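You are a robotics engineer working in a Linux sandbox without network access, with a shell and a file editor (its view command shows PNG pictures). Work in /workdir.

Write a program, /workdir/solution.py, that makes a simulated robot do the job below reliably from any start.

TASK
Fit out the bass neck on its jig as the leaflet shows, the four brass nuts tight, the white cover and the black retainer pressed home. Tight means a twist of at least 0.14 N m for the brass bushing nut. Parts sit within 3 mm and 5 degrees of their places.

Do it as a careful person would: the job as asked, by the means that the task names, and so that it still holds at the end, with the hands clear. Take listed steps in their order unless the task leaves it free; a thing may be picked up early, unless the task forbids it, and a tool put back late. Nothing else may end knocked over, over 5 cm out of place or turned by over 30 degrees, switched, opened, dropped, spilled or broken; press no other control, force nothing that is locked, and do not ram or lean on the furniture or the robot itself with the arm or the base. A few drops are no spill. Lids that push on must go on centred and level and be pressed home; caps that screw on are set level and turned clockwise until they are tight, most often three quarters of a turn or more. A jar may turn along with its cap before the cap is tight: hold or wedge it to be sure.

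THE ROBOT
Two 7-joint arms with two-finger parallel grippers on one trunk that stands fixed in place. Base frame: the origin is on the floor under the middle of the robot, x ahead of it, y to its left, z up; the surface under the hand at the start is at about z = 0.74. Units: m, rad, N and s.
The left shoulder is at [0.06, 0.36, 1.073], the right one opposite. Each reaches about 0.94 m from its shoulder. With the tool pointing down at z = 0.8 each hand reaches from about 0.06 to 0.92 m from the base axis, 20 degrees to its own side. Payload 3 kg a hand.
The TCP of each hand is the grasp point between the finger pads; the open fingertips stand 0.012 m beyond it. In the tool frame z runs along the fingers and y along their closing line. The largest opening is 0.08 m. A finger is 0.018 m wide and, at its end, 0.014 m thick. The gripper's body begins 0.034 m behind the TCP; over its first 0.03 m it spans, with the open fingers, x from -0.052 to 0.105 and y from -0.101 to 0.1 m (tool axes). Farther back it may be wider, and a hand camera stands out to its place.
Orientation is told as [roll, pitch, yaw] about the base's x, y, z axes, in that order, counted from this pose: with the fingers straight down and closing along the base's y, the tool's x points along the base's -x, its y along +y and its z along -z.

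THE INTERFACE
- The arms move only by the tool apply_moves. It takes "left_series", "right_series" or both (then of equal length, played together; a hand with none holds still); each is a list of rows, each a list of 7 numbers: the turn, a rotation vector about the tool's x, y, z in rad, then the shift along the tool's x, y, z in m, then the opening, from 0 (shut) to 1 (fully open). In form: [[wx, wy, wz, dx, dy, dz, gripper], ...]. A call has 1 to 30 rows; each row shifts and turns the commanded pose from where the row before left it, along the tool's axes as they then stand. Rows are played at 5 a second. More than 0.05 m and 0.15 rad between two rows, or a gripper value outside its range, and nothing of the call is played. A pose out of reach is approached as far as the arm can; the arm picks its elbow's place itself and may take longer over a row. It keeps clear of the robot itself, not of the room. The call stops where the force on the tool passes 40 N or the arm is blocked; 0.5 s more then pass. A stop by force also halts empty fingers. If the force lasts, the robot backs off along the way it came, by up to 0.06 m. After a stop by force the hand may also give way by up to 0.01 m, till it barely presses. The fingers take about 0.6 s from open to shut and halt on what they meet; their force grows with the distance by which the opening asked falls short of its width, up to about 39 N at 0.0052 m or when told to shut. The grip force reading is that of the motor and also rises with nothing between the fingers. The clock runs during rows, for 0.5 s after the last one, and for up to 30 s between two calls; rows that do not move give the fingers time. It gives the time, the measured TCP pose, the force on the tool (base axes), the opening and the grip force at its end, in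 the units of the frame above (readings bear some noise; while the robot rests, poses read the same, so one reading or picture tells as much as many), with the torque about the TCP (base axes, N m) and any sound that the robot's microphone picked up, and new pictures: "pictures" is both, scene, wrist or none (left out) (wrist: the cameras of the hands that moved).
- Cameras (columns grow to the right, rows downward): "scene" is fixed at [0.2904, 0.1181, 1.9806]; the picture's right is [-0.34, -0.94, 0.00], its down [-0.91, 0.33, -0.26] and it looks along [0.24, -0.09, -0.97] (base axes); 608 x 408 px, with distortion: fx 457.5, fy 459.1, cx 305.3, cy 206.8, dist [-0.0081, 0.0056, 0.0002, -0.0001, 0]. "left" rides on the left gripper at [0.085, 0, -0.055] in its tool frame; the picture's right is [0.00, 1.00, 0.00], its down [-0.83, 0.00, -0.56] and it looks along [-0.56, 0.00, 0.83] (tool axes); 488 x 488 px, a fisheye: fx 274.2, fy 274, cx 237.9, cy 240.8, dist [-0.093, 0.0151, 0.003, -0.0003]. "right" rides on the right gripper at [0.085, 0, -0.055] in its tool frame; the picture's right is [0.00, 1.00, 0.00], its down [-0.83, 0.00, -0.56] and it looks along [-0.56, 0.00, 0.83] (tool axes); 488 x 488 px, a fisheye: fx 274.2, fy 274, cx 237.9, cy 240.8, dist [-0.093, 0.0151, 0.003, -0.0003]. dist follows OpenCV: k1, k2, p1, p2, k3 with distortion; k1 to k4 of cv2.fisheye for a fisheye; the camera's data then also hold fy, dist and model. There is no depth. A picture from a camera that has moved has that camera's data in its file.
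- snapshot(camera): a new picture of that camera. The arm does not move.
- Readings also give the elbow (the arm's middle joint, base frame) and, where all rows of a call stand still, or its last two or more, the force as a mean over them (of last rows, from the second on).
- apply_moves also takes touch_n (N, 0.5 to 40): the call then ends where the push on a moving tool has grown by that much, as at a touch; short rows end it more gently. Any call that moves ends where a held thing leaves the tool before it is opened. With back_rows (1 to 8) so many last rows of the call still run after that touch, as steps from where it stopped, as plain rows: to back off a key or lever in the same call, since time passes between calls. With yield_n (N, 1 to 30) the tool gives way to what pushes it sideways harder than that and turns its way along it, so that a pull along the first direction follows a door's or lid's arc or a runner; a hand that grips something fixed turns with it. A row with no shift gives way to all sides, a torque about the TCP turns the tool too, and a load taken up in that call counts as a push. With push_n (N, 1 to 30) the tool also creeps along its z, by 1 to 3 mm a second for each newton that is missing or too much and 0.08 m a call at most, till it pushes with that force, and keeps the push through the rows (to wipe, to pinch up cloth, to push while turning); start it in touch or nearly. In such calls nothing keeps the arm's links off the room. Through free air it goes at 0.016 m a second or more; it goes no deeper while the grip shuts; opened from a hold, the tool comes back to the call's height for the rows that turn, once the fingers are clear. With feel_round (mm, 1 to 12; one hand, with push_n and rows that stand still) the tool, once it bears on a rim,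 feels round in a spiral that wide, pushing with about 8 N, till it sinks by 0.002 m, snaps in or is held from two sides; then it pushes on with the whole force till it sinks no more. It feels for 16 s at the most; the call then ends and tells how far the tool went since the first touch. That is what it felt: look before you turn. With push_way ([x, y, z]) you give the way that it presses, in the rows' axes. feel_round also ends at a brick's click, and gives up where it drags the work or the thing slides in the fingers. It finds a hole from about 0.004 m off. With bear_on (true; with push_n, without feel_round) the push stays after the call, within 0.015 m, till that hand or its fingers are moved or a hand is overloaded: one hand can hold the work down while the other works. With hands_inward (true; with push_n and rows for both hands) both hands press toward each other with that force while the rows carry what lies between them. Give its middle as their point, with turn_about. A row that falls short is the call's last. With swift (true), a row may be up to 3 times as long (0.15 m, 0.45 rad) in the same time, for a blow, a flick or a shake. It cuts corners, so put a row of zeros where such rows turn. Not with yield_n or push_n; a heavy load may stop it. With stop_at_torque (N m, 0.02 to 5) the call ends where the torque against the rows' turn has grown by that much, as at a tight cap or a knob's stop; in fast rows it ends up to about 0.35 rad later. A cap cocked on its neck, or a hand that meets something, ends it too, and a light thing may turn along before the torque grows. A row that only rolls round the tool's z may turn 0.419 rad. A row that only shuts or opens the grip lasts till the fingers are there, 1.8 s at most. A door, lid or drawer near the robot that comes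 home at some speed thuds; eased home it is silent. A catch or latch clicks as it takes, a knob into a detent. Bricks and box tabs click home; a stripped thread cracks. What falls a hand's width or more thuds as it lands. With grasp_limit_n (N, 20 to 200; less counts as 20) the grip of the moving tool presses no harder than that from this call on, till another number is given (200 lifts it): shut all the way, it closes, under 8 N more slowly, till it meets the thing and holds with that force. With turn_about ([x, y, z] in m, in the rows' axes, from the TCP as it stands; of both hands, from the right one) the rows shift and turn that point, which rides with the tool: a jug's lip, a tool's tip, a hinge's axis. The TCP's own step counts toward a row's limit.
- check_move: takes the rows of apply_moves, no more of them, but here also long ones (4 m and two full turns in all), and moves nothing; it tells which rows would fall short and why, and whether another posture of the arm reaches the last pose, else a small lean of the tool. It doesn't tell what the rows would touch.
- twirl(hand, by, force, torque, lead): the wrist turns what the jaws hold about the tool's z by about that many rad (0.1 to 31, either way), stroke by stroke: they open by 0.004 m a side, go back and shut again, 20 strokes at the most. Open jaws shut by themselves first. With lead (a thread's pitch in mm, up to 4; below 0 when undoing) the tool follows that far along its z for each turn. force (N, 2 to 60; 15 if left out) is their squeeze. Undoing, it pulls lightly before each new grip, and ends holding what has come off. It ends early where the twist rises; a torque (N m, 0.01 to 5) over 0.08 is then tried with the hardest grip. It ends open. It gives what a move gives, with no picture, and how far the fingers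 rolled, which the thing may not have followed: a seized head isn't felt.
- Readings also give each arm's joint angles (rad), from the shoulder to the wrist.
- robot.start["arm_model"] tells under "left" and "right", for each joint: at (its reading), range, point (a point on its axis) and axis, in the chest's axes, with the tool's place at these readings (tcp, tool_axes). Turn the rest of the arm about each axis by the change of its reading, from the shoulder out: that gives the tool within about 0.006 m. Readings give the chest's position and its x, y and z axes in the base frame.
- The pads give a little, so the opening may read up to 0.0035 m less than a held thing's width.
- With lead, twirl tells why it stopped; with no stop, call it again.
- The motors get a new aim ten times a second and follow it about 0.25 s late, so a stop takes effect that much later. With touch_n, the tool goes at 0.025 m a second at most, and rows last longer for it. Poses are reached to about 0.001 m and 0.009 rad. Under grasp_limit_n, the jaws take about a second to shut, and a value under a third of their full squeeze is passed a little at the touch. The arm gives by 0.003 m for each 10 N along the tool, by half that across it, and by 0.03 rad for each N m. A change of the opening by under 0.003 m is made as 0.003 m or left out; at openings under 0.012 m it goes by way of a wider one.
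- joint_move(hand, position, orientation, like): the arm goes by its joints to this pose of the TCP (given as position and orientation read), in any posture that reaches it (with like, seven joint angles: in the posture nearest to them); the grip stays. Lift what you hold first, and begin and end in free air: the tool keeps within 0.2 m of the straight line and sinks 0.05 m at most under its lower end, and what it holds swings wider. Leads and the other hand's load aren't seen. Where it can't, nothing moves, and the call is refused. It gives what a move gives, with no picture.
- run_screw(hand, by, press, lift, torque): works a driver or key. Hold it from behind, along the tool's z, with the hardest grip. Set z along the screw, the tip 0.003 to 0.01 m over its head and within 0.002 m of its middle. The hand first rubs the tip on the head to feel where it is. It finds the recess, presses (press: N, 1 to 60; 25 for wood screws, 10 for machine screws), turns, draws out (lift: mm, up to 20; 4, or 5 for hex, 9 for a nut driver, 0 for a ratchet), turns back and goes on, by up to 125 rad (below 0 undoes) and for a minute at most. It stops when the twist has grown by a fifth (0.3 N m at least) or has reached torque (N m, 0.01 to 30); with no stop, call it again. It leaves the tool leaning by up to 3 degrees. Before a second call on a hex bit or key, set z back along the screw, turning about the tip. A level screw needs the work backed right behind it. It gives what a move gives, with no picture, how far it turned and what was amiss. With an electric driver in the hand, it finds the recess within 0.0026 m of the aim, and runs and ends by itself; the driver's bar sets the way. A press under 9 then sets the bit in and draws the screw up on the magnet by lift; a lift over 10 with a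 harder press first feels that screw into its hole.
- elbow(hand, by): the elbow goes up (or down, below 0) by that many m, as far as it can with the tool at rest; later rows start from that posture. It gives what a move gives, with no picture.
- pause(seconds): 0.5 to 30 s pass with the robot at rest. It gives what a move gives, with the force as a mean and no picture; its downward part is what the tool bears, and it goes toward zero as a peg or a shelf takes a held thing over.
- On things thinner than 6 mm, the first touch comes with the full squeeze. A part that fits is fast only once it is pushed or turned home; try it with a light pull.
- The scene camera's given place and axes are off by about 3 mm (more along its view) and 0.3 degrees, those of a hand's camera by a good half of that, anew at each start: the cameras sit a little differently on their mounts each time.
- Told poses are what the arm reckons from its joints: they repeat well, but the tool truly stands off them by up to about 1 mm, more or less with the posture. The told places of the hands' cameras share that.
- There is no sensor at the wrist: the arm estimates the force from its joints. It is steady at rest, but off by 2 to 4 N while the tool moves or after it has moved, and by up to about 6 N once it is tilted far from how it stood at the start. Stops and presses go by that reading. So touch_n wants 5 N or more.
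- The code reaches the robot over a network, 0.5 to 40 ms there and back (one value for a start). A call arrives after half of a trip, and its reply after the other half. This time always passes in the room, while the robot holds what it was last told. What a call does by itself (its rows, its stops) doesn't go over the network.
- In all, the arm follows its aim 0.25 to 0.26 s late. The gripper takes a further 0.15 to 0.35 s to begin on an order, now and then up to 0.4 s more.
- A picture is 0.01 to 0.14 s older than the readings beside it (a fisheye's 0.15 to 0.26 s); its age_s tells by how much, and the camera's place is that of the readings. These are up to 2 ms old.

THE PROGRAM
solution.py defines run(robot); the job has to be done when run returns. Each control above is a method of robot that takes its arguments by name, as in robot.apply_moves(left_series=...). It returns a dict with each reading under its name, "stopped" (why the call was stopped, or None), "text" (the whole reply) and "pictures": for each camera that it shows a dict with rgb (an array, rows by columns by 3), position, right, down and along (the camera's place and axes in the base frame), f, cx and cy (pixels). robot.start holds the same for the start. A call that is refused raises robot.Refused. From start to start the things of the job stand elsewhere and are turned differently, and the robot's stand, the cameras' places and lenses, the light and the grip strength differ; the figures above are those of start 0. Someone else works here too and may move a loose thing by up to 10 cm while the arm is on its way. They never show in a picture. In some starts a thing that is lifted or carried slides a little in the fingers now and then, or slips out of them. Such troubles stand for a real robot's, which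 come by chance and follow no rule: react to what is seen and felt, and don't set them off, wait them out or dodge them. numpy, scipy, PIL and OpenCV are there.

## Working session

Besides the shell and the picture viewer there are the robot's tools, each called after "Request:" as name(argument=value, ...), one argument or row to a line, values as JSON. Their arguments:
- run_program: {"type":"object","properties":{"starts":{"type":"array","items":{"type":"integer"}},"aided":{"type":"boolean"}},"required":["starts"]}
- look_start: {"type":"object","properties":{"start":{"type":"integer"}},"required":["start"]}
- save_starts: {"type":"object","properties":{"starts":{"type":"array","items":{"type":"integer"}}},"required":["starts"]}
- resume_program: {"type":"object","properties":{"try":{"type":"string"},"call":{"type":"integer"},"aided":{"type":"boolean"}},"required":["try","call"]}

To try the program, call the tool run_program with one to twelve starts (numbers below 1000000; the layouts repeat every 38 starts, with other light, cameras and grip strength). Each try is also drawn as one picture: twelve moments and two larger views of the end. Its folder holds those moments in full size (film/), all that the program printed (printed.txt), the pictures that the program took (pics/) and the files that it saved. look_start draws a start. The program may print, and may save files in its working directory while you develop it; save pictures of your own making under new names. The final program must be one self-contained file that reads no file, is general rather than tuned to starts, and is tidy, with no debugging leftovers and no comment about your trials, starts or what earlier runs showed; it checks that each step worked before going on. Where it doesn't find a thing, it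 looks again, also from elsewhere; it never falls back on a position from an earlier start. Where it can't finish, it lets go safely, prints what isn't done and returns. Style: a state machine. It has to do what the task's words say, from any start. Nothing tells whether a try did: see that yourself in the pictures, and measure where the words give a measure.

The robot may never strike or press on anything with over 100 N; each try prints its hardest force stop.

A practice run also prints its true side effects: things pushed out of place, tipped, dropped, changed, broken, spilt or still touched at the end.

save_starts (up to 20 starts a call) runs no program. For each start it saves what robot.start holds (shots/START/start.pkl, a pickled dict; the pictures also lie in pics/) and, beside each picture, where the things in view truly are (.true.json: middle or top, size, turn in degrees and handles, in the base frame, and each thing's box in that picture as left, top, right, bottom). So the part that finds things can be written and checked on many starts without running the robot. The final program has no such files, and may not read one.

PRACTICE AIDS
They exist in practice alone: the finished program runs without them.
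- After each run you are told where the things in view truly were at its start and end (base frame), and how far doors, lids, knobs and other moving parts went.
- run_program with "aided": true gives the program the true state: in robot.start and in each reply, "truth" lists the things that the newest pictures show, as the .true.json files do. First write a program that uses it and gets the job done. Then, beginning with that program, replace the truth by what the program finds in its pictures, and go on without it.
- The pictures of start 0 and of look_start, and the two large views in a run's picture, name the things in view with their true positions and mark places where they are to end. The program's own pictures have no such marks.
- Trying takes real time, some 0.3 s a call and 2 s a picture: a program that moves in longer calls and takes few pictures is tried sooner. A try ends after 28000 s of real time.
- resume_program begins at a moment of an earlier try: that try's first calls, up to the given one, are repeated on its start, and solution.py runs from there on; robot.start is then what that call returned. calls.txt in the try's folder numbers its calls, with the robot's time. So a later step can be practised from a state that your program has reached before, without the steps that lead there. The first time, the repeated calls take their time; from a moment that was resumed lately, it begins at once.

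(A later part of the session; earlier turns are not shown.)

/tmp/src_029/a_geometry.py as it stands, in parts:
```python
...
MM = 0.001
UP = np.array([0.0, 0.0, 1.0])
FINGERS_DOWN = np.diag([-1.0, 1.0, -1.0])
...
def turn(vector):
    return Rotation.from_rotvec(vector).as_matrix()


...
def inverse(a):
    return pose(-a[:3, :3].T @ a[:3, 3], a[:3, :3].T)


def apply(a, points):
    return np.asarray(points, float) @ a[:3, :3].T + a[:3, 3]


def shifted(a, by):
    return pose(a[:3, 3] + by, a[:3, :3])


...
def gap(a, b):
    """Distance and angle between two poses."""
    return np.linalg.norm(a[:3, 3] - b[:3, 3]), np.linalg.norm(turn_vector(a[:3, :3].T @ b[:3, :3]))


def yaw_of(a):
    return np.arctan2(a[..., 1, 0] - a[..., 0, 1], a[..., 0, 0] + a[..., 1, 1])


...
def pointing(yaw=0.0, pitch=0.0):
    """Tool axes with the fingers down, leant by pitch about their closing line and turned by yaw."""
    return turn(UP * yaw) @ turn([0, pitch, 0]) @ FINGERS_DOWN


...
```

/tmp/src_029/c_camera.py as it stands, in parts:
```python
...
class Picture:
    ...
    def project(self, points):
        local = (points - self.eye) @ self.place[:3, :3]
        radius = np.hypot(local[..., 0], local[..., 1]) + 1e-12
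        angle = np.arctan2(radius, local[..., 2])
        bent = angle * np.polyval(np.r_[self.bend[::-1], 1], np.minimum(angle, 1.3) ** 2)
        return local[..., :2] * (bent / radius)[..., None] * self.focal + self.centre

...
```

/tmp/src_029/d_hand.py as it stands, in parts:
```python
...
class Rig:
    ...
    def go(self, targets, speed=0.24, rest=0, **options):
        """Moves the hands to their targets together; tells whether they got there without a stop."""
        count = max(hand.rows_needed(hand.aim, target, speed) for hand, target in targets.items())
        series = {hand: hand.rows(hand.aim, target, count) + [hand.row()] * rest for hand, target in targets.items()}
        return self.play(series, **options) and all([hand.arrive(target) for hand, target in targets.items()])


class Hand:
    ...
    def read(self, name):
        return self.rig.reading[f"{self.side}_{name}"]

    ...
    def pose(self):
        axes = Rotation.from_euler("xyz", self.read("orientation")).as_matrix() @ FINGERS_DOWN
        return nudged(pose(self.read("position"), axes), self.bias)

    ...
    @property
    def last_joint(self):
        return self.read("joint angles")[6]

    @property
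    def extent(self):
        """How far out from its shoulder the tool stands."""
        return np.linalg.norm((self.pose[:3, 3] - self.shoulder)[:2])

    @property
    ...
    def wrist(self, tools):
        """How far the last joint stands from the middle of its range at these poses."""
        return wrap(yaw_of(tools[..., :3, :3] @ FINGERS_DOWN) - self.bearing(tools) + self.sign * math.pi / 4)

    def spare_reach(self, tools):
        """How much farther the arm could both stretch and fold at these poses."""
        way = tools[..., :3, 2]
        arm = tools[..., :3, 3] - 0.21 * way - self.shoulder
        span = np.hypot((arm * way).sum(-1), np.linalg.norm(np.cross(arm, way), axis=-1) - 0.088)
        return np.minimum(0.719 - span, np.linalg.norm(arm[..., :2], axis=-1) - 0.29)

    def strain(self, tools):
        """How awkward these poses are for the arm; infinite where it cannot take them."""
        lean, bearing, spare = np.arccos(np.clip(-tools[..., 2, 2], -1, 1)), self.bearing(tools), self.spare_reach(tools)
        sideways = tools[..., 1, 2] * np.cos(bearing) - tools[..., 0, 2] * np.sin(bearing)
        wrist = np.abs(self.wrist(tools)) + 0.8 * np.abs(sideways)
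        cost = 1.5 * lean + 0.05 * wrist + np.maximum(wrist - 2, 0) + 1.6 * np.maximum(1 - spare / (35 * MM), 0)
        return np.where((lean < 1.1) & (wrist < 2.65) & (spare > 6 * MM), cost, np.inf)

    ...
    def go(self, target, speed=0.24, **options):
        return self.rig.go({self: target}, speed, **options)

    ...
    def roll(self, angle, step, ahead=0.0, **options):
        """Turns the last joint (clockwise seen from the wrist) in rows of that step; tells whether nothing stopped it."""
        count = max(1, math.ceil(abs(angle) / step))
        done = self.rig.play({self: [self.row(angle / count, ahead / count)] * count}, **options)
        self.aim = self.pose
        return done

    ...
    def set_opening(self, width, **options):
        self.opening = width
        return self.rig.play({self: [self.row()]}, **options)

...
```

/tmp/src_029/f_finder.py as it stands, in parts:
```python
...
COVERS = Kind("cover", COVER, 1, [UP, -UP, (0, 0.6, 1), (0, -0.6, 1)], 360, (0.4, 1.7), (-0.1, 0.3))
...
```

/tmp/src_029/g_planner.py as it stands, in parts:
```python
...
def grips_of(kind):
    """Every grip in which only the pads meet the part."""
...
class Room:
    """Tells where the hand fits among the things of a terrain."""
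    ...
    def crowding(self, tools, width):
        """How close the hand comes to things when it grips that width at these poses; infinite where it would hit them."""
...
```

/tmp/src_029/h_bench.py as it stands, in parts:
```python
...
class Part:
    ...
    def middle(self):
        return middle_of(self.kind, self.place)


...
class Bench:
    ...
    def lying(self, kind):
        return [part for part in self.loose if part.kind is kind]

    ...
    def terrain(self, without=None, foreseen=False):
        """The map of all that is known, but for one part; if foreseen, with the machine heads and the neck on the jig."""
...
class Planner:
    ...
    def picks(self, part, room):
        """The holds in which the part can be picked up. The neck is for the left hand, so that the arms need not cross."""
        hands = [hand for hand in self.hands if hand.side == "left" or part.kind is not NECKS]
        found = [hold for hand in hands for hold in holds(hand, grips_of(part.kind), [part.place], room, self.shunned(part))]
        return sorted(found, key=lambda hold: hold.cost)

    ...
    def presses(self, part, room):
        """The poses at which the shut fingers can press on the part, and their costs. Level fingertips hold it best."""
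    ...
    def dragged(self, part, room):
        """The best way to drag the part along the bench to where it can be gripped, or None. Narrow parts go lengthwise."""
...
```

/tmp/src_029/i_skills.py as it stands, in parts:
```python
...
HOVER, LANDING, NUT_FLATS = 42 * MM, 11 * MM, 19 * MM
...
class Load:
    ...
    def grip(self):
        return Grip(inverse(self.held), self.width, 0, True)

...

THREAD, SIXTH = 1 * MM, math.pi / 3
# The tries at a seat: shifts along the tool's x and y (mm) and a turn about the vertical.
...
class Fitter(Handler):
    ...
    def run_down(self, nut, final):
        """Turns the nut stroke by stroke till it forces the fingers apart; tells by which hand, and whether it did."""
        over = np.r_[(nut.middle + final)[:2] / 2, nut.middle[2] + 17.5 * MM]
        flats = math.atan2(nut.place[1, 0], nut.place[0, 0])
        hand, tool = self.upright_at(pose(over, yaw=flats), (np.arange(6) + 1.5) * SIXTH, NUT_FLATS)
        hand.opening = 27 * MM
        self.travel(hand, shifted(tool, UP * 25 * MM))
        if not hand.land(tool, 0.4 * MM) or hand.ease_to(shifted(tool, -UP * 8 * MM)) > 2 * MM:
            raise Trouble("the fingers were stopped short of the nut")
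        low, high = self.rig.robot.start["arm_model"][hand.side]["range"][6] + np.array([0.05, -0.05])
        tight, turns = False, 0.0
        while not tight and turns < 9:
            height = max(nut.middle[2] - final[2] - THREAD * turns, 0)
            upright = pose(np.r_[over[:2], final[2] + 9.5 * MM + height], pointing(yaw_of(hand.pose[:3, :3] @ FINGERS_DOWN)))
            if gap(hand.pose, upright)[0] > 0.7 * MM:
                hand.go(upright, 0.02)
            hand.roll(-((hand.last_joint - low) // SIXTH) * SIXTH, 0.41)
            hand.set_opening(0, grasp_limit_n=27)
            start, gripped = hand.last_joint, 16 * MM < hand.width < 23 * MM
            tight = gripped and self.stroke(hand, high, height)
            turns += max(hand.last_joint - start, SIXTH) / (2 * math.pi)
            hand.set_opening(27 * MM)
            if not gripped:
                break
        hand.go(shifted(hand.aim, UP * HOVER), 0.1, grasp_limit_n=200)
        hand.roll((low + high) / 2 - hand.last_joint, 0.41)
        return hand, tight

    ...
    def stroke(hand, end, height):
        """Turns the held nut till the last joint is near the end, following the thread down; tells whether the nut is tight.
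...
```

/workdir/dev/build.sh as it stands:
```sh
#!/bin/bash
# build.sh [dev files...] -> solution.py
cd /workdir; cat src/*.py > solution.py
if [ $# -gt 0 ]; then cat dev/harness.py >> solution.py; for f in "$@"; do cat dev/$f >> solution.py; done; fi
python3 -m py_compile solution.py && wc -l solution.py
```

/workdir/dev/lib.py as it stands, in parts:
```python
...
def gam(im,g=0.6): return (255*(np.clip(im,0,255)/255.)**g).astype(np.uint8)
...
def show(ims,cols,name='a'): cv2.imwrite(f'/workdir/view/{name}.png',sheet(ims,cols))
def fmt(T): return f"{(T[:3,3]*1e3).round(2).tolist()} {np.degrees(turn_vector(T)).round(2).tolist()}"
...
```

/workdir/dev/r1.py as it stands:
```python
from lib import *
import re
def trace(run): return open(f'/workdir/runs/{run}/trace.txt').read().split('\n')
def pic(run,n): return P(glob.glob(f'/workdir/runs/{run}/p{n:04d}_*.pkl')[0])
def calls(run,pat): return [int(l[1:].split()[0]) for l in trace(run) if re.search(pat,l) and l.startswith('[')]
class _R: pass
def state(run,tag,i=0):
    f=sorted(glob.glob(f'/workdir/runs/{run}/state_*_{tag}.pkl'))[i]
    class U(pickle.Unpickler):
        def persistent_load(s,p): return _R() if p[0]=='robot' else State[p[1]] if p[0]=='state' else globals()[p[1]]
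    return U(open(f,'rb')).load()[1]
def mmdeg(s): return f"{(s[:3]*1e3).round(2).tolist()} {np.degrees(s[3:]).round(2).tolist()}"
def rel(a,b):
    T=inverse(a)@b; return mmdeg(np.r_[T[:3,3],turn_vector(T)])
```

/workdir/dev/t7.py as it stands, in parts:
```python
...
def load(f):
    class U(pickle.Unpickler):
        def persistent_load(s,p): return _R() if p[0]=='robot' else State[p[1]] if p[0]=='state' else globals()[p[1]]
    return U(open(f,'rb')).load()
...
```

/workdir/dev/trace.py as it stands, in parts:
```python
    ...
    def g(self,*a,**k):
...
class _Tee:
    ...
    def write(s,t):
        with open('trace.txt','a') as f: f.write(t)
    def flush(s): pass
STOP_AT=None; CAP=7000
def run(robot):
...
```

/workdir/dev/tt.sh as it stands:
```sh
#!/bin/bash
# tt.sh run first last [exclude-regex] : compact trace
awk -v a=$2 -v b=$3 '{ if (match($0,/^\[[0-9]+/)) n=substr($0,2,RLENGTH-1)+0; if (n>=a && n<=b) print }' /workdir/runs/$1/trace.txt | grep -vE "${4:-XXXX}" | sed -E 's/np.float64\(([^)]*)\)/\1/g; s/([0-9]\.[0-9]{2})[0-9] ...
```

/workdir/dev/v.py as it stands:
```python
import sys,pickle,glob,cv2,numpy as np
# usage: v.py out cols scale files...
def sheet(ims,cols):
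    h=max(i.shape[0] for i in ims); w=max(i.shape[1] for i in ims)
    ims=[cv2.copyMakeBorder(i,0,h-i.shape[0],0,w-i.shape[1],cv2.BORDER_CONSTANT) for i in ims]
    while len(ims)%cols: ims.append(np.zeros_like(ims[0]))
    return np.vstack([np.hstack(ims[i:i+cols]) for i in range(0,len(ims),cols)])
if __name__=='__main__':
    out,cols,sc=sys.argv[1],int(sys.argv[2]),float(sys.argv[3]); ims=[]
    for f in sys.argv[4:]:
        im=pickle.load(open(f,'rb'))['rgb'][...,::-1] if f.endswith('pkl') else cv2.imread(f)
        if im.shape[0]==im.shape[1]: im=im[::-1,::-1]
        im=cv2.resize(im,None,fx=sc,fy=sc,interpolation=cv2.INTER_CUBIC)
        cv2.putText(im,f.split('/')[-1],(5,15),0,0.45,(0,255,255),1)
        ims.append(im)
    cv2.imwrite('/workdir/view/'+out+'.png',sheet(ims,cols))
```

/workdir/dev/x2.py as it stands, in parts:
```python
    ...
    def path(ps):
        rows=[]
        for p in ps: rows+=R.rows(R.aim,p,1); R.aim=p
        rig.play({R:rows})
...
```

```bash
cd /workdir && python3 - <<'E'
import re
p='src/d_hand.py'; s=open(p).read()
s=s.replace('''    def last_joint(self):
        return self.read("joint angles")[6]
''','''    def last_joint(self):
        """The last joint's angle, counted clockwise as seen from the wrist."""
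        return -self.sign * self.read("joint angles")[6]

    @property
    def last_joint_range(self):
        return np.sort(-self.sign * np.array(self.rig.robot.start["arm_model"][self.side]["range"][6]))
''')
open(p,'w').write(s)
p='src/i_skills.py'; s=open(p).read()
old=s[s.index('        low, high = self.rig.robot.start["arm_model"]'):s.index('        hand.go(shifted(hand.aim, UP * HOVER), 0.1, grasp_limit_n=200)')]
new='''        (low, high), turns = hand.last_joint_range + [0.05, -0.05], 0.0
        for _ in range(MOST_STROKES):
            height = max(nut.middle[2] - final[2] - THREAD * turns, 0)
            upright = pose(np.r_[over[:2], final[2] + 9.5 * MM + height], pointing(yaw_of(hand.pose[:3, :3] @ FINGERS_DOWN)))
            if gap(hand.pose, upright)[0] > 0.7 * MM:
                hand.go(upright, 0.02)
            hand.roll(-((hand.last_joint - low) // SIXTH) * SIXTH, 0.41)
            hand.set_opening(0, grasp_limit_n=27)
            start, gripped = hand.last_joint, 16 * MM < hand.width < 23 * MM
            tight = gripped and self.stroke(hand, high, height)
            turns += (hand.last_joint - start) / (2 * math.pi)
            hand.set_opening(27 * MM)
            if tight or not gripped or turns > 9:
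                break
'''
s=s.replace(old,new)
s=s.replace('THREAD, SIXTH = 1 * MM, math.pi / 3','THREAD, SIXTH, MOST_STROKES = 1 * MM, math.pi / 3, 16')
open(p,'w').write(s)
E
sed -i 's/CAP=7000/CAP=3600/' dev/trace.py
dev/tt.sh 029_start75 0 2000 | grep -E "stroke" | head -14;  dev/tt.sh 029_start73 0 2000 "stroke|inhand|seen_in|grasp|insert|sure|drift|anchor" | head -70
```

```text
[288] stroke h=6.0 z=819.9 w 0.0183->0.0183 j -2.838->1.593 calls 1 T=0.02 F=[-1 4.8 3.7] False
[293] stroke h=5.3 z=818.8 w 0.0183->0.0183 j -2.231->1.653 calls 1 T=-0.09 F=[-1.1 2.7 -0.9] False
[298] stroke h=4.7 z=817.9 w 0.0183->0.0183 j -3.129->1.574 calls 1 T=-0.04 F=[-0.7 2.1 0.4] False
[303] stroke h=3.9 z=817.6 w 0.0183->0.0183 j -2.238->1.635 calls 1 T=-0.07 F=[-0.1 5.1 1.5] False
[307] stroke h=3.3 z=816.5 w 0.0183->0.0183 j -2.183->1.66 calls 1 T=-0.12 F=[-1.2 3.8 3.8] False
[312] stroke h=2.7 z=816.1 w 0.0183->0.0183 j -3.115->1.569 calls 1 T=-0.05 F=[-1.1 1.8 2.6] False
[317] stroke h=2.0 z=815.9 w 0.0183->0.0183 j -2.262->1.656 calls 1 T=-0.1 F=[1.3 4.4 1] False
[322] stroke h=1.3 z=816.2 w 0.0183->0.0183 j -3.128->1.574 calls 1 T=-0.06 F=[1 4.6 1.4] False
[336] stroke h=0.6 z=815.6 w 0.0183->0.0191 j -2.258->-0.33 calls 10 T=0.19 F=[-0.5 1.7 1.4] True
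[371] stroke h=6.0 z=819.7 w 0.0183->0.0183 j -2.768->1.534 calls 1 T=-0.2 F=[-1.7 0.3 0.1] False
[375] stroke h=5.3 z=818.8 w 0.0183->0.0183 j -2.234->1.595 calls 1 T=-0.03 F=[-2.2 4.6 3.2] False
[380] stroke h=4.7 z=818.1 w 0.0183->0.0183 j -2.162->1.597 calls 1 T=-0.01 F=[-0.2 3.4 1.5] False
[385] stroke h=4.1 z=817.9 w 0.0183->0.0183 j -2.161->1.588 calls 1 T=-0.02 F=[-0.4 4.7 2.7] False
[390] stroke h=3.5 z=816.5 w 0.0183->0.0183 j -2.162->1.593 calls 1 T=-0.03 F=[-0.6 4.2 1.8] False
[37] found in 16s [('mach' [536 -137 767] 0.67 0) ('mach' [561 -345 767] 0.69 0) ('mach' [658 -421 767] 0.68 0) ('mach' [524 -222 767] 0.71 0) ('cove' [925 -230 745] 0.74
[44] examine bone nut [810.88 114.42 739.89] [-0 -0 108.98] -> ['[810.73 114.27 739.94] [-0 -0 108.85]']
[45] STATE CLEAR real 208
[45] MOVE bone nut [811 114 746] spot left>left cost 2.6 lean 15,15 w40 p0.8
[66] examine bone nut [567.37 -275.48 740.4] [-0.06 -0.17 30.07] -> ['[566.38 -274.28 740.18] [-0 -0 26.16]']
[67] STATE MACHINE_HEADS real 279
[67] MOVE MH [536 -137 767] seat right>right cost 0.1 lean 0,0 w14 p0.0
[84] MOVE MH [561 -345 767] seat right>right cost 0.1 lean 0,0 w14 p0.0
[102] MOVE MH [658 -421 767] seat right>right cost 0.2 lean 0,0 w14 p0.0
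[118] MOVE MH [524 -222 767] seat right>right cost 0.1 lean 0,0 w14 p0.0
[139] STATE NECK real 460
[139] MOVE neck [524 306 752] seat left>left cost 0.9 lean 1,0 w49 p0.0
[143] neck [-0.26 1.01 0.17] [0.16 -0.06 -0.16] s=0.77 n=611 to goal [-174.92 41.97 -43.44] [-0.33 -0.31 3.13]
[151] neck [-0.66 -0.34 -2.28] [0.4 -0.12 -0.04] s=0.70 n=612 to goal [-1.49 -1.06 52.11] [0.51 0.19 -0.21]
[153] neck [-0.13 -0.18 -0.13] [-0.07 0.25 -0.02] s=0.71 n=628 to goal [-0.66 0.12 44.38] [0.15 0.04 -0.23]
[155] neck [0.09 0.18 0.24] [-0.16 -0.03 -0.07] s=0.70 n=667 to goal [1.41 0.1 27.02] [-0.02 -0.1 0.16]
[157] neck [0.09 -0.07 0.18] [-0.04 -0.12 -0.03] s=0.70 n=686 to goal [1.4 0.13 26.1] [-0.06 -0.22 0.14]
[160] neck [0.2 -0.13 0] [0.02 -0.42 -0.07] s=0.70 n=708 to goal [0.3 -0.31 6.1] [-0.04 -0.64 0.07]
[169] neck end [0.2 -0.13 0] [0.02 -0.42 -0.07] s=0.70 n=708 to goal [0.2 -0.18 0.19] [-0.14 0.26 0.22]
[170] STATE WASHERS real 540
[170] MOVE washer [676 -178 757] seat right>right cost 0.4 lean 0,0 w23 p0.3
[184] MOVE washer [676 -230 757] seat right>right cost 0.0 lean 0,0 w23 p0.0
[202] MOVE washer [676 -282 757] seat right>right cost 0.1 lean 0,0 w23 p0.0
[216] MOVE washer [676 -334 757] seat right>right cost 0.0 lean 0,0 w23 p0.0
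[239] STATE NUTS real 723
[239] MOVE nut [601 -163 744] seat right>right cost 0.0 lean 0,0 w19 p0.0
[253] STATE NUTS real 745
[311] STATE NUTS real 950
[311] MOVE nut [859 -389 744] seat right>right cost 0.7 lean 10,10 w19 p0.0
[327] STATE NUTS real 992
[393] STATE NUTS real 1254
[393] MOVE nut [883 -349 744] seat right>right cost 1.5 lean 15,15 w19 p0.1
[407] STATE NUTS real 1291
[467] STATE NUTS real 1504
[467] MOVE nut [876 -222 744] seat right>right cost 2.7 lean 20,20 w21 p1.1
[483] STATE NUTS real 1543
[545] STATE NUTS real 1782
[552] STATE BONE_NUT real 1801
[552] MOVE bone nut [566 -274 746] seat right>right cost 0.6 lean 10,10 w5 p0.0
[570] STATE RETAINER real 1841
[570] MOVE retainer [784 -365 758] seat right>right cost 0.0 lean 0,0 w19 p0.0
[591] push 22 {} went [1 1 -1.3] z 820.8 F [-6.5 -3.6 21.5] ['heard: snap']
[594] STATE COVER real 1905
COVER: no grip serves for the part as it lies
[595] STATE RECOVER real 1908
[606] examine cover [925.08 -229.88 739.96] [-0 -0 177.28] -> ['[924.11 -230.61 739.88] [-0 -0 177.23]']
[606] found in 0s []
[606] search_near [ 0.925 -0.23 0.745] missing {}
[613] STATE COVER real 1956
COVER: no grip serves for the part as it lies
[614] STATE RECOVER real 1958
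[625] examine cover [924.11 -230.61 739.88] [-0 -0 177.23] -> ['[924.08 -230.63 739.84] [-0 -0 177.01]']
[625] found in 0s []
[625] search_near [ 0.924 -0.231 0.745] missing {}
[632] STATE COVER real 2003
COVER: no grip serves for the part as it lies
[633] STATE RECOVER real 2005
[644] examine cover [924.08 -230.63 739.84] [-0 -0 177.01] -> ['[923.85 -230.74 739.83] [-0 -0 176.92]']
[644] found in 0s []
[644] search_near [ 0.924 -0.231 0.745] missing {}
[651] STATE COVER real 2049
[658] found in 8s []
[658] search_near [ 0.924 -0.231 0.745] missing {'cover': 1}
[664] found in 10s []
[664] search_near [ 0.816 -0.178 0.776] missing {'cover': 1}
[670] found in 6s []
[670] search_near [ 0.816 -0.408 0.776] missing {'cover': 1}
[677] found in 10s [('cove' [686 -89 804] 0.54 31)]
[681] examine cover [688.7 -89.02 799.49] [23.95 -24.8 -89.55] -> ['[691.49 -70.07 811.23] [-88.31 -4.43 145.53]']
[681] search_near [0.816 0.052 0.776] missing {}
```

```bash
cd /workdir && dev/build.sh && sed -n 1,30p dev/lib.py && cat > dev/q13.py <<'E'
from r1 import *
run='029_start73'
job=state(run,'COVER',0); b=job.fitter.bench; part=b.lying(COVERS)[0]
print(fmt(part.place), 'in jig', (apply(inverse(b.jig),part.middle)*1e3).round(), 'leaflet', fmt(b.leaflet), (apply(inverse(b.leaflet),part.middle)*1e3).round())
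pl=job.planner; room=Room(b.terrain(part)); picks=pl.picks(part,room); print(len(picks),[(round(h.cost,1),h.grip.width) for h in picks[:3]])
G=grips_of(COVERS); T=np.array([part.place@g.tool for g in G])
for hand in pl.hands:
    st=hand.strain(T); print(hand.side,'reachable',np.isfinite(st).sum(), 'best spare',hand.spare_reach(T).max())
    for i in np.argsort(st)[:8]:
        if np.isfinite(st[i]): print('  ',round(st[i],2),round(math.degrees(math.acos(-T[i,2,2]))),G[i].width,round(hand.spare_reach(T[i])*1e3),room.crowding(T[i][None],G[i].width))
cr=np.array([room.crowding(t[None],g.width)[0] for t,g in zip(T,G)])
h=pl.hands[0]
for i in np.where(np.isfinite(cr))[0]:
    if h.spare_reach(T[i])>-0.015: print('free',round(math.degrees(math.acos(-T[i,2,2]))),G[i].width,round(h.spare_reach(T[i])*1e3),round(float(h.wrist(T[i])),2),cr[i])
t,c=pl.presses(part,room); print('presses',len(t), np.sort(h.strain(t))[:5], h.spare_reach(t).max() if len(t) else None); print('drag',pl.dragged(part,room))
E
cd dev && python3 q13.py; cd ..; ls runs/029_start73 | head -30 | tr '\n' ' '; python3 - <<'E'
import json
for n in (35,):
    for t in json.load(open(f'/workdir/shots/{n}/pics/000_scene.true.json')) if True else []:
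        print(t if not isinstance(t,dict) else (t['name'],t['centre'],t['yaw']))
E
```

```text
2538 solution.py
"""loads the src parts into one namespace for offline work"""
import sys,glob,pickle,os
sys.path.insert(0,'/workdir/dev')
for _f in sorted(glob.glob('/workdir/src/*.py')): exec(compile(open(_f).read(),_f,'exec'))
from v import sheet
def ori2R(o): return Rotation.from_euler('xyz',o).as_matrix()@FINGERS_DOWN
def P(f,mount=None):
    import re
    d=pickle.load(open(f,'rb'))
    if 'told' in d:
        p=Picture.__new__(Picture); p.__dict__.update(d); p.rgb=p.rgb.astype(np.float32)
        p.tool=p.told@inverse(CAMERA_SEAT)
        if mount is not None: p.place=p.told@mount
    else:
        p=Picture(d,0.08,np.eye(4) if mount is None else mount,np.zeros(3),None); p.truth=d.get('truth')
    p.name=f
    return p
def PP(g,mount=None): return [P(f,mount) for f in sorted(glob.glob('/workdir/runs/'+g))]
def gam(im,g=0.6): return (255*(np.clip(im,0,255)/255.)**g).astype(np.uint8)
def zoom(p,at,half,n=400,things=(),g=.7,terrain=None):
    at=np.array(at,float); a=at-p.eye; d=np.linalg.norm(a); a/=d
    r=-p.place[:3,0]; r=unit(r-a*(r@a)); dn=np.cross(a,r)
    t=(np.arange(n)+.5)/n*2-1; X,Y=np.meshgrid(t*half,t*half)
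    im=gam(p.sample(p.project(at+X[...,None]*r+Y[...,None]*dn),how=cv2.INTER_CUBIC)[...,::-1],g).copy()
    for S,T in things:
        idx,_,_=visible_edges(S,T,p,terrain); Q=apply(T,S.points[idx])-p.eye; Q=Q/(Q@a)[:,None]*d
        for q in Q: cv2.circle(im,(int((q@r/half+1)/2*n),int((q@dn/half+1)/2*n)),1,(0,0,255),-1)
    return im
def ortho(p,T,half,res=0.00025,grid=0.01,g=0.7):
    hx,hy=(half,half) if np.isscalar(half) else half
[925.08, -229.88, 739.96] [-0.0, -0.0, 177.28] in jig [202. 209. -31.] leaflet [852.41, -154.0, 740.0] [-0.0, -0.0, -96.83] [67. 81.  5.]
0 []
right reachable 62 best spare 0.0160227062767625
   2.11 40 0.0216 13 [inf]
   2.12 45 0.0216 15 [inf]
   2.17 40 0.0216 12 [inf]
   2.19 45 0.0216 14 [inf]
   2.19 35 0.0216 8 [inf]
   2.23 50 0.0216 16 [inf]
   2.24 45 0.0216 13 [inf]
   2.25 35 0.0216 7 [inf]
left reachable 0 best spare -0.15080257092300997
presses 64 [inf inf inf inf inf] 0.02654851846577988
drag None
calls.txt film film.png log.txt p0002_right.pkl p0003_left.pkl p0006_left.pkl p0008_left.pkl p0010_left.pkl p0012_left.pkl p0014_left.pkl p0017_right.pkl p0019_right.pkl p0021_right.pkl p0023_right.pkl p0025_right.pkl p0027_right.pkl p0029_right.pkl p0031_right.pkl p0033_right.pkl p0035_right.pkl p0037_right.pkl p0040_left.pkl p0042_left.pkl p0044_left.pkl p0047_left.pkl p0053_left.pkl p0060_left.pkl p0062_left.pkl p0064_left.pkl time_s
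things
```

```bash
cd /workdir && ls -d runs/*start35; for r in runs/*start35; do echo $r; grep -E "cover" $r/trace.txt | grep -E "MOVE|DRAG|COVER:" | cut -c1-150; tail -1 $r/trace.txt; done; python3 - <<'E'
import json
for t in json.load(open(f'/workdir/shots/35/pics/000_scene.true.json'))['things']:
    print(t['name'],t['centre'],t['yaw'],t.get('size'))
E
cat > dev/q14.py <<'E'
from r1 import *
run='029_start73'
job=state(run,'COVER',0); b=job.fitter.bench; part=b.lying(COVERS)[0]
fs=sorted(glob.glob(f'/workdir/runs/{run}/p0*.pkl')); ns=[int(os.path.basename(f)[1:5]) for f in fs]
ims=[]
for n in [2,33,35,37]+[n for n in ns if 595<n<=606][:2]:
    p=pic(run,n); im=gam(p.rgb[...,::-1]).copy()
    for q in p.project(apply(b.leaflet,np.array([[0,y,z] for z in np.arange(0,.3,.02) for y in (0.4*z,0.2)]+[[x,0,0] for x in np.arange(-.4,0,.02)]))): cv2.circle(im,(int(q[0]),int(q[1])),2,(0,0,255),-1)
    ims.append(im)
show(ims,3)
E
cd dev; python3 q14.py
```

```text
runs/006_start35
runs/028_start35
runs/006_start35
runs/028_start35
[37 t=74]  found in 22s [('mach', [655.0, -420.0, 767.0], np.float64(0.65), 0), ('mach', [559.0, -342.0, 767.0], np.float64(0.64), 0), ('mach', [534.0, -134.0, 767.0], np.float64(0.64), 0), ('mach', [523.0, -219.0, 767.0], np.float64(0.64), 0), ('cove', [924.0, -229.0, 745.0], np.float64(0.72), 0), ('bone', [811.0, 115.0, 745.0], np.float64(0.82), 0), ('bras', [599.0, -161.0, 744.0], np.float64(0.71), 0), ('bras', [875.0, -221.0, 744.0], np.float64(0.68), 0), ('bras', [882.0, -348.0, 744.0], np.float64(0.66), 0), ('bras', [857.0, -387.0, 744.0], np.float64(0.66), 0), ('wash', [674.0, -176.0, 757.0], np.float64(0.69), 0), ('wash', [674.0, -228.0, 757.0], np.float64(0.71), 0), ('wash', [674.0, -333.0, 757.0], np.float64(0.64), 0), ('wash', [674.0,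 -281.0, 757.0], np.float64(0.69), 0), ('reta', [783.0, -363.0, 758.0], np.float64(0.58), 0)]
machine head [0.523, -0.22, 0.767] -64.0 [0.029, 0.07, 0.054]
machine head [0.657, -0.421, 0.767] 25.0 [0.029, 0.07, 0.054]
machine head [0.535, -0.135, 0.767] -156.0 [0.029, 0.07, 0.054]
machine head [0.56, -0.344, 0.767] -85.0 [0.029, 0.07, 0.054]
bass neck [0.523, 0.307, 0.753] -87.0 [0.747, 0.083, 0.026]
headstock washer [0.675, -0.177, 0.757] -90.0 [0.023, 0.023, 0.002]
headstock washer [0.675, -0.229, 0.757] -90.0 [0.023, 0.023, 0.002]
headstock washer [0.675, -0.281, 0.757] -90.0 [0.023, 0.023, 0.002]
headstock washer [0.675, -0.333, 0.757] -90.0 [0.023, 0.023, 0.002]
bone string nut [0.81, 0.115, 0.746] 19.0 [0.005, 0.04, 0.012]
brass bushing nut [0.882, -0.348, 0.744] -89.0 [0.019, 0.022, 0.008]
brass bushing nut [0.6, -0.162, 0.744] -56.0 [0.019, 0.022, 0.008]
brass bushing nut [0.875, -0.222, 0.744] 149.0 [0.019, 0.022, 0.008]
brass bushing nut [0.858, -0.388, 0.744] -140.0 [0.019, 0.022, 0.008]
truss rod cover [0.924, -0.23, 0.745] 177.0 [0.04, 0.021, 0.01]
round string retainer [0.783, -0.364, 0.758] -74.0 [0.019, 0.019, 0.02]grep: runs/006_start35/trace.txt: No such file or directory
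tail: cannot open 'runs/006_start35/trace.txt' for reading: No such file or directory
```

View /workdir/view/a.png

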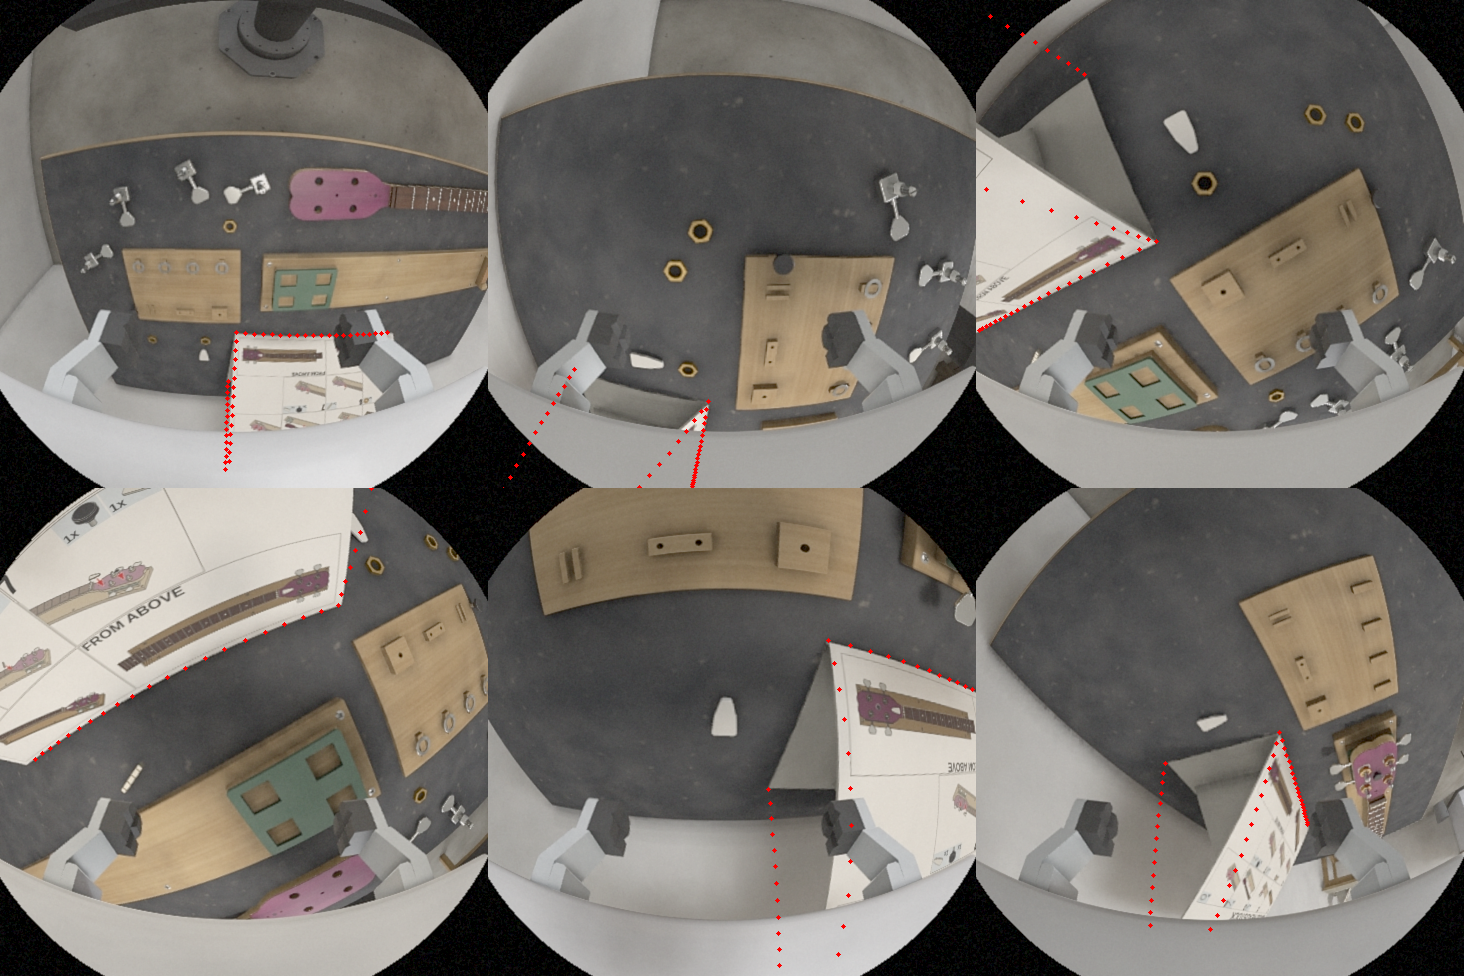

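```bash
cd /workdir && grep -n -A14 "^BODY_BOXES\|^def finger_boxes" src/c_camera.py | head -50; cat > dev/q13.py <<'E'
from r1 import *
run='029_start73'
job=state(run,'COVER',0); b=job.fitter.bench; part=b.lying(COVERS)[0]
pl=job.planner; room=Room(b.terrain(part)); h=pl.hands[0]
top=np.r_[part.middle[:2], apply(part.place, part.kind.shape.points)[:, 2].max()]
for off in (0,6,11):
  out=[]
  for yaw in range(0,360,5):
    for pitch in range(-60,61,5):
        for roll in (-15,0,15):
            T=pose(top+part.place[:3,0]*off*MM,yaw=math.radians(yaw))@pose([0,0,0],pointing(0,math.radians(pitch))@turn([math.radians(roll),0,0]))@pose([9*MM*np.sign(pitch),0,-12*MM])
            out.append((yaw,pitch,roll,T))
  T=np.array([o[3] for o in out]); ok=np.isfinite(room.crowding(T,0)); sp=h.spare_reach(T); st=h.strain(T)
  print('off',off)
  for i in sorted(np.where(ok&(sp>0))[0],key=lambda i:(st[i],-sp[i]))[:8]: print('  ',out[i][:3],round(sp[i]*1e3),round(float(h.wrist(T[i])),2),round(st[i],2))
E
cd dev; python3 q13.py
```

```text
9:def finger_boxes(width):
10-    """The pads and the upper fingers as (low, high) corners in the tool's frame."""
11-    half = width / 2 / MM
12-    one = np.array([((-9, half, -8), (9, half + 14, 12)), ((-10, half + 5, -16), (10, half + 20, -8)),
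13-                    ((-10.5, half + 8, -34), (10.5, half + 27, -16))])
14-    return np.vstack([one, np.sort(one * [1, -1, 1], 1)]) * MM
15-
16-
17-# The palm, the box on its back, the camera and the wrist.
18:BODY_BOXES = np.array([((-19, -102, -105), (19, 102, -34)), ((-52, -17, -81), (-19, 17, -45)),
19-                       ((72, -14, -85), (107, 14, -50)), ((-48, -48, -210), (48, 48, -100))]) * MM
20-
21-
22-class Picture:
23-    """A picture of a hand's camera, with the camera's and the tool's place when it was taken."""
24-
25-    def __init__(self, shot, width, mount, offset, tint):
26-        self.rgb, self.tint = shot["rgb"].astype(np.float32), tint
27-        self.focal, self.centre = np.array([shot["f"], shot["fy"]]), np.array([shot["cx"], shot["cy"]])
28-        self.bend = np.array(shot["dist"], float)
29-        axes = Rotation.from_matrix(np.c_[shot["right"], shot["down"], shot["along"]]).as_matrix()
30-        self.told = pose(shot["position"] + offset, axes)
31-        self.place, self.tool, self.width = self.told @ mount, self.told @ inverse(CAMERA_SEAT), width
32-
off 0
   (55, -30, 15) 7 -0.05 2.16
   (225, 55, -15) 24 2.86 inf
   (230, 55, -15) 24 2.94 inf
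   (205, 55, 0) 23 2.64 inf
   (220, 55, -15) 23 2.77 inf
   (225, 50, -15) 23 2.87 inf
   (210, 55, 0) 23 2.73 inf
   (230, 50, -15) 22 2.96 inf
off 6
   (50, -30, 15) 14 -0.14 1.84
   (55, -30, 15) 13 -0.05 1.9
   (60, -30, 15) 11 0.04 1.98
   (50, -25, 15) 8 -0.13 2.02
   (55, -25, 15) 7 -0.04 2.05
   (65, -30, 15) 8 0.12 2.1
   (40, -35, 0) 7 -0.24 2.24
   (225, 55, -15) 29 2.85 inf
off 11
   (55, -30, 15) 18 -0.05 1.68
   (60, -30, 15) 16 0.04 1.76
   (45, -25, 15) 13 -0.22 1.79
   (50, -25, 15) 12 -0.13 1.8
   (55, -25, 15) 12 -0.04 1.83
   (65, -30, 15) 13 0.12 1.88
   (60, -25, 15) 10 0.05 1.89
   (65, -25, 15) 8 0.13 1.98
```

```bash
cd /workdir && python3 - <<'E'
import glob,os,re,collections
res=collections.defaultdict(list)
for d in sorted(glob.glob('runs/*_start*')):
    m=re.match(r'runs/(\d+)_start(\d+)',d); r,s=int(m[1]),int(m[2])
    t=os.path.join(d,'trace.txt')
    if not os.path.exists(t): continue
    T=open(t).read()
    st=re.findall(r'STATE (\w+)',T)
    tr=len(re.findall(r'STATE RECOVER',T))
    res[s%38].append(f"{r}:{s}:{st[-1] if st else '-'}({tr})")
for l in range(38): print(l,res[l])
E
df -h /workdir | tail -1; du -sh runs
```

```text
0 ['24:0:DONE(1)', '29:76:DONE(3)']
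1 ['23:1:RECOVER(15)', '24:1:DONE(0)', '29:77:STUCK(10)']
2 ['20:2:DONE(0)']
3 ['23:3:DONE(17)', '24:3:DONE(1)', '29:79:STUCK(10)']
4 ['19:4:DONE(6)']
5 ['19:5:STUCK(13)', '27:5:DONE(0)']
6 ['19:6:STUCK(10)', '28:6:DONE(1)']
7 ['19:7:DONE(6)']
8 ['25:8:DONE(0)', '29:84:DONE(0)']
9 ['21:9:DONE(1)']
10 ['20:10:DONE(0)']
11 ['25:11:DONE(2)', '29:87:NUTS(1)']
12 ['21:12:DONE(1)']
13 ['25:13:STUCK(0)', '26:13:DONE(0)']
14 ['25:14:DONE(1)']
15 ['22:15:DONE(16)', '28:15:DONE(0)']
16 ['25:16:DONE(14)', '26:16:DONE(2)']
17 ['25:17:DONE(0)']
18 ['22:18:DONE(11)']
19 ['21:19:DONE(0)']
20 ['20:20:STUCK(10)', '23:20:COVER(16)', '24:20:DONE(0)']
21 ['25:21:DONE(8)', '26:21:DONE(0)']
22 ['27:22:DONE(1)']
23 ['28:23:DONE(3)']
24 ['20:24:RECOVER(10)', '21:24:STUCK(5)', '25:24:DONE(7)', '26:24:DONE(1)']
25 ['23:25:STUCK(8)', '27:25:DONE(0)']
26 ['27:26:DONE(0)']
27 ['27:27:DONE(6)', '28:27:DONE(2)']
28 ['28:28:DONE(1)']
29 ['28:29:DONE(0)']
30 ['27:30:DONE(1)', '28:30:DONE(0)']
31 ['22:31:DONE(11)']
32 ['27:32:DONE(1)', '28:32:DONE(0)']
33 ['22:33:STUCK(9)', '28:33:-(0)', '29:71:RECOVER(1)']
34 ['28:34:DONE(0)']
35 ['28:35:-(0)', '29:73:STUCK(10)']
36 ['27:36:DONE(0)']
37 ['28:37:DONE(0)', '29:75:DONE(3)']
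/dev/vda        252G   13G   69G  16% /
11G	runs
```

```bash
cd /workdir && dev/tt.sh 029_start79 0 470 "stroke|inhand|drift|anchor|neck \[" 210 | grep -vE "insert True|seen_in MH" | head -90
```

```text
[37] found in 28s [('mach' [494 -368 767] 0.61 0) ('mach' [512 -501 767] 0.61 0) ('mach' [463 -239 767] 0.6 0) ('mach' [667 -524 767] 0.58 0) ('cove' [748 -137 745] 0.74 0) ('bone' [600 -473 746] 0.69 0) ('bras
[41] examine MH [471.62 -364.48 740.01] [-0 0 -10.01] -> ['[471.42 -364.02 739.85] [-0 0 -9.78]']
[45] examine MH [532.48 -489.67 740.06] [-0 0 -151.44] -> ['[531.62 -489.41 739.96] [-0 0 -151.18]']
[49] examine MH [467.69 -216.3 740.02] [-0 0 -102.54] -> ['[467.67 -215.55 739.9] [-0 0 -102.47]']
[53] examine MH [674.61 -502.58 740.14] [-0 0 -109.76] -> ['[673.98 -501.99 740.12] [-0 0 -109.95]']
[59] examine bone nut [599.53 -472.59 740.08] [-0 -0 52.69] -> ['[598.91 -471.79 740.12] [-0 -0 52.95]']
[63] examine nut [764.74 -316.42 747.92] [-0 -0 26.32] -> []
[67] examine washer [620.34 -318.79 755.99] [-0 -0 0.08] -> ['[619.45 -318.91 757.7] [-31.02 -177.13 -0.3]']
[71] examine washer [625.33 -214.65 756.01] [-0 0 0.29] -> ['[624.18 -214.81 756.26] [-0.02 -0.66 82.36]']
[75] examine washer [622.77 -266.8 755.97] [-0 -0 0.2] -> ['[622.45 -266.49 756.03] [-0 -0 0.05]']
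[79] examine washer [617.55 -370.7 755.97] [-0 0 0.1] -> ['[617.61 -370.39 756] [0.25 -0.49 2.35]']
[83] examine retainer [412.97 -294.64 740] [-0 0 0.2] -> ['[411.75 -292.59 740.03] [-0 0 -1.64]']
[83] found in 11s []
[84] STATE CLEAR real 381
[96] found in 7s [('bras' [765 -316 752] 0.46 0) ('wash' [622 -267 757] 0.54 0) ('wash' [624 -215 757] 0.5 0) ('wash' [620 -319 757] 0.5 0) ('wash' [618 -371 757] 0.5 0)]
[100] examine nut [764.79 -315.83 747.89] [-0 -0 30.42] -> []
[104] examine washer [622.13 -266.99 755.94] [-0 0 0.38] -> ['[622.48 -266.61 755.92] [-0 0 1.05]']
[108] examine washer [624.24 -214.96 755.94] [-0 0 0.18] -> ['[624.6 -214.41 755.92] [-0 -0 0.64]']
[112] examine washer [619.95 -319.16 755.94] [-0 0 0.2] -> ['[619.91 -318.64 756] [-0 0 0.57]']
[116] examine washer [617.76 -371.13 755.98] [-0 0 0.06] -> ['[617.69 -370.51 756.02] [-0 0 0.87]']
[116] found in 7s []
[116] search_near [ 0.765 -0.316 0.752] missing {'nut': 1}
[129] found in 4s []
[129] search_near [ 0.765 -0.227 0.776] missing {'nut': 1}
[141] found in 3s [('bras' [729 -305 757] 0.48 94)]
[145] examine nut [732.62 -305.39 757.33] [-3.86 -94.01 -0.46] -> []
[145] found in 4s []
[145] search_near [ 0.765 -0.457 0.776] missing {'nut': 1}
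[157] found in 3s []
[157] search_near [ 0.535 -0.227 0.776] missing {'nut': 1}
[169] found in 5s [('wash' [617 -371 757] 0.54 0)]
[173] examine washer [617.24 -370.61 756] [-0 -0 0.28] -> ['[617.42 -370.52 755.96] [-0 -0 1.02]']
[173] search_near [ 0.535 -0.457 0.776] missing {'nut': 1 'washer': 1}
[179] found in 5s [('bras' [608 -97 767] 0.53 91)]
[183] examine nut [604.43 -96.79 767.15] [-127.65 1.83 -124.71] -> ['[612.73 -103.57 766.11] [4.84 -88.33 -4.92]']
[183] search_near [0.765 0.003 0.776] missing {'washer': 1}
[199] examine washer [617.42 -370.52 755.96] [-0 -0 1.02] -> ['[617.44 -370.37 755.93] [-0 -0 1.38]']
[199] found in 3s [('wash' [620 -318 756] 0.43 175)]
[203] examine washer [619.67 -318.16 756.79] [-173.88 42.01 -6.87] -> []
[203] found in 3s []
[203] search_near [ 0.617 -0.371 0.757] missing {'washer': 1}
[215] found in 3s []
[215] search_near [ 0.535 -0.457 0.776] missing {'washer': 1}
[227] found in 6s [('wash' [621 -214 749] 0.43 0)]
[231] examine washer [621.49 -214.11 748.01] [-0 0 0.38] -> ['[624.89 -214.49 757.65] [177.8 24.69 0.55]']
[231] search_near [ 0.535 -0.227 0.776] missing {'nut': 1}
[231] MOVE cover [748 -137 745] spot right>right cost 2.2 lean 0,0 w40 p0.6
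[233] sure cover [-0.49 0.19 0.02] [0 -0 0.51] s=0.77 n=125
[236] grasp w 0.0389 want 0.0401 miss [-0.15 0 -0.27]
[248] examine cover [440.77 -53.87 739.73] [0.03 0.1 -29.94] -> ['[440.75 -54.61 739.96] [-0 0 -29.19]']
[248] DRAG washer right 0.6 lean 0 by [16. 0. 0.]
[250] sure washer [-0.35 0.25 0.01] [0 -0 -0.01] s=0.64 n=79
[253] push 6 {} went [15.1 0 -0.4] z 769.3 F [-3.8 2.9 5.8] []
[259] examine washer [639.64 -214.25 757.65] [177.81 24.67 0.55] -> []
[260] STATE MACHINE_HEADS real 942
[260] MOVE MH [494 -368 767] seat right>right cost 0.0 lean 0,0 w14 p0.0
[262] sure MH [-0.28 0.25 0.01] [-0 -0 0.06] s=0.58 n=244
[265] grasp w 0.0134 want 0.0137 miss [0.41 0 -0.17]
[278] MOVE MH [511 -500 767] seat right>right cost 0.1 lean 0,0 w14 p0.0
[280] sure MH [-0.1 0.37 -0.01] [-0 0 0.16] s=0.60 n=247
[283] grasp w 0.0134 want 0.0137 miss [-0.05 0 -0.56]
[295] push 8 {'feel_round': 3} went [-1.3 0.3 -5.1] z 798.1 F [0.1 1.3 -0.2] ['it sank and bears again or is held from two sides; the com']
[298] MOVE MH [463 -238 767] seat right>right cost 0.1 lean 0,0 w14 p0.0
[300] sure MH [0.22 0.53 0.02] [0 0 0.2] s=0.62 n=246
[303] grasp w 0.0129 want 0.0137 miss [0.17 0 -0.39]
[312] MOVE MH [666 -524 767] seat right>right cost 0.1 lean 0,0 w14 p0.0
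[314] sure MH [-0.24 -0.4 -0] [-0 0 -0.24] s=0.64 n=246
[317] grasp w 0.0132 want 0.0137 miss [-0.4 0 0.2]
[334] STATE NECK real 1147
[342] grasp w 0.0484 want 0.0486 miss [-0.06 0 0.06]
[364] neck end [-0.14 -0.57 0.76] [-0.21 0.13 -0.07] s=0.63 n=687 to goal [0.39 0.24 0.18] [-0.26 0.02 0.13]
[365] STATE WASHERS real 1218
[365] MOVE washer [625 -266 757] seat right>right cost 0.0 lean 0,0 w23 p0.0
[367] sure washer [0.53 0.22 0.01] [0 -0 -0.05] s=0.67 n=93
[370] grasp w 0.0213 want 0.0226 miss [0.37 0 -0.5]
[379] seen_in washer 1/1 True s=0.63 n=63 tones [-0.12 0.06 -0] off [1.4 -1.1 0] 
[379] MOVE washer [627 -214 757] seat right>right cost 0.3 lean 0,0 w23 p0.3
[381] sure washer [-0.77 0.46 -0] [0 -0 0.01] s=0.32 n=94
[386] grasp w 0.0283 want 0.0226 miss None
WASHERS: the fingers did not shut on the washer as they should
[387] STATE RECOVER real 1269
[400] found in 6s [('bras' [698 -150 767] 0.45 90) ('wash' [660 -313 757] 0.6 0) ('wash' [673 -364 757] 0.58 0)]
[404] examine nut [693.67 -149.52 767] [126.96 -0.71 126.96] -> ['[693.14 -149.52 766.99] [-125.86 -3.07 -125.86]']
[408] examine washer [660.46 -313.28 756.47] [-0.43 -0.12 173.41] -> ['[659.94 -313.01 756.44] [-0.43 -0.12 173.41]']
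[412] examine washer [672.86 -364.05 756.01] [-0 0 -0.1] -> ['[672.62 -363.79 756.6] [-0.29 -0.22 -82.74]']
[412] search_near [ 0.627 -0.214 0.757] missing {}
[419] STATE WASHERS real 1358
[419] MOVE washer [654 -369 757] seat right>right cost 0.0 lean 0,0 w23 p0.0
[421] sure washer [0.79 -0.34 0] [0 -0 -0.07] s=0.32 n=94
[425] grasp w 0.0291 want 0.0226 miss None
```

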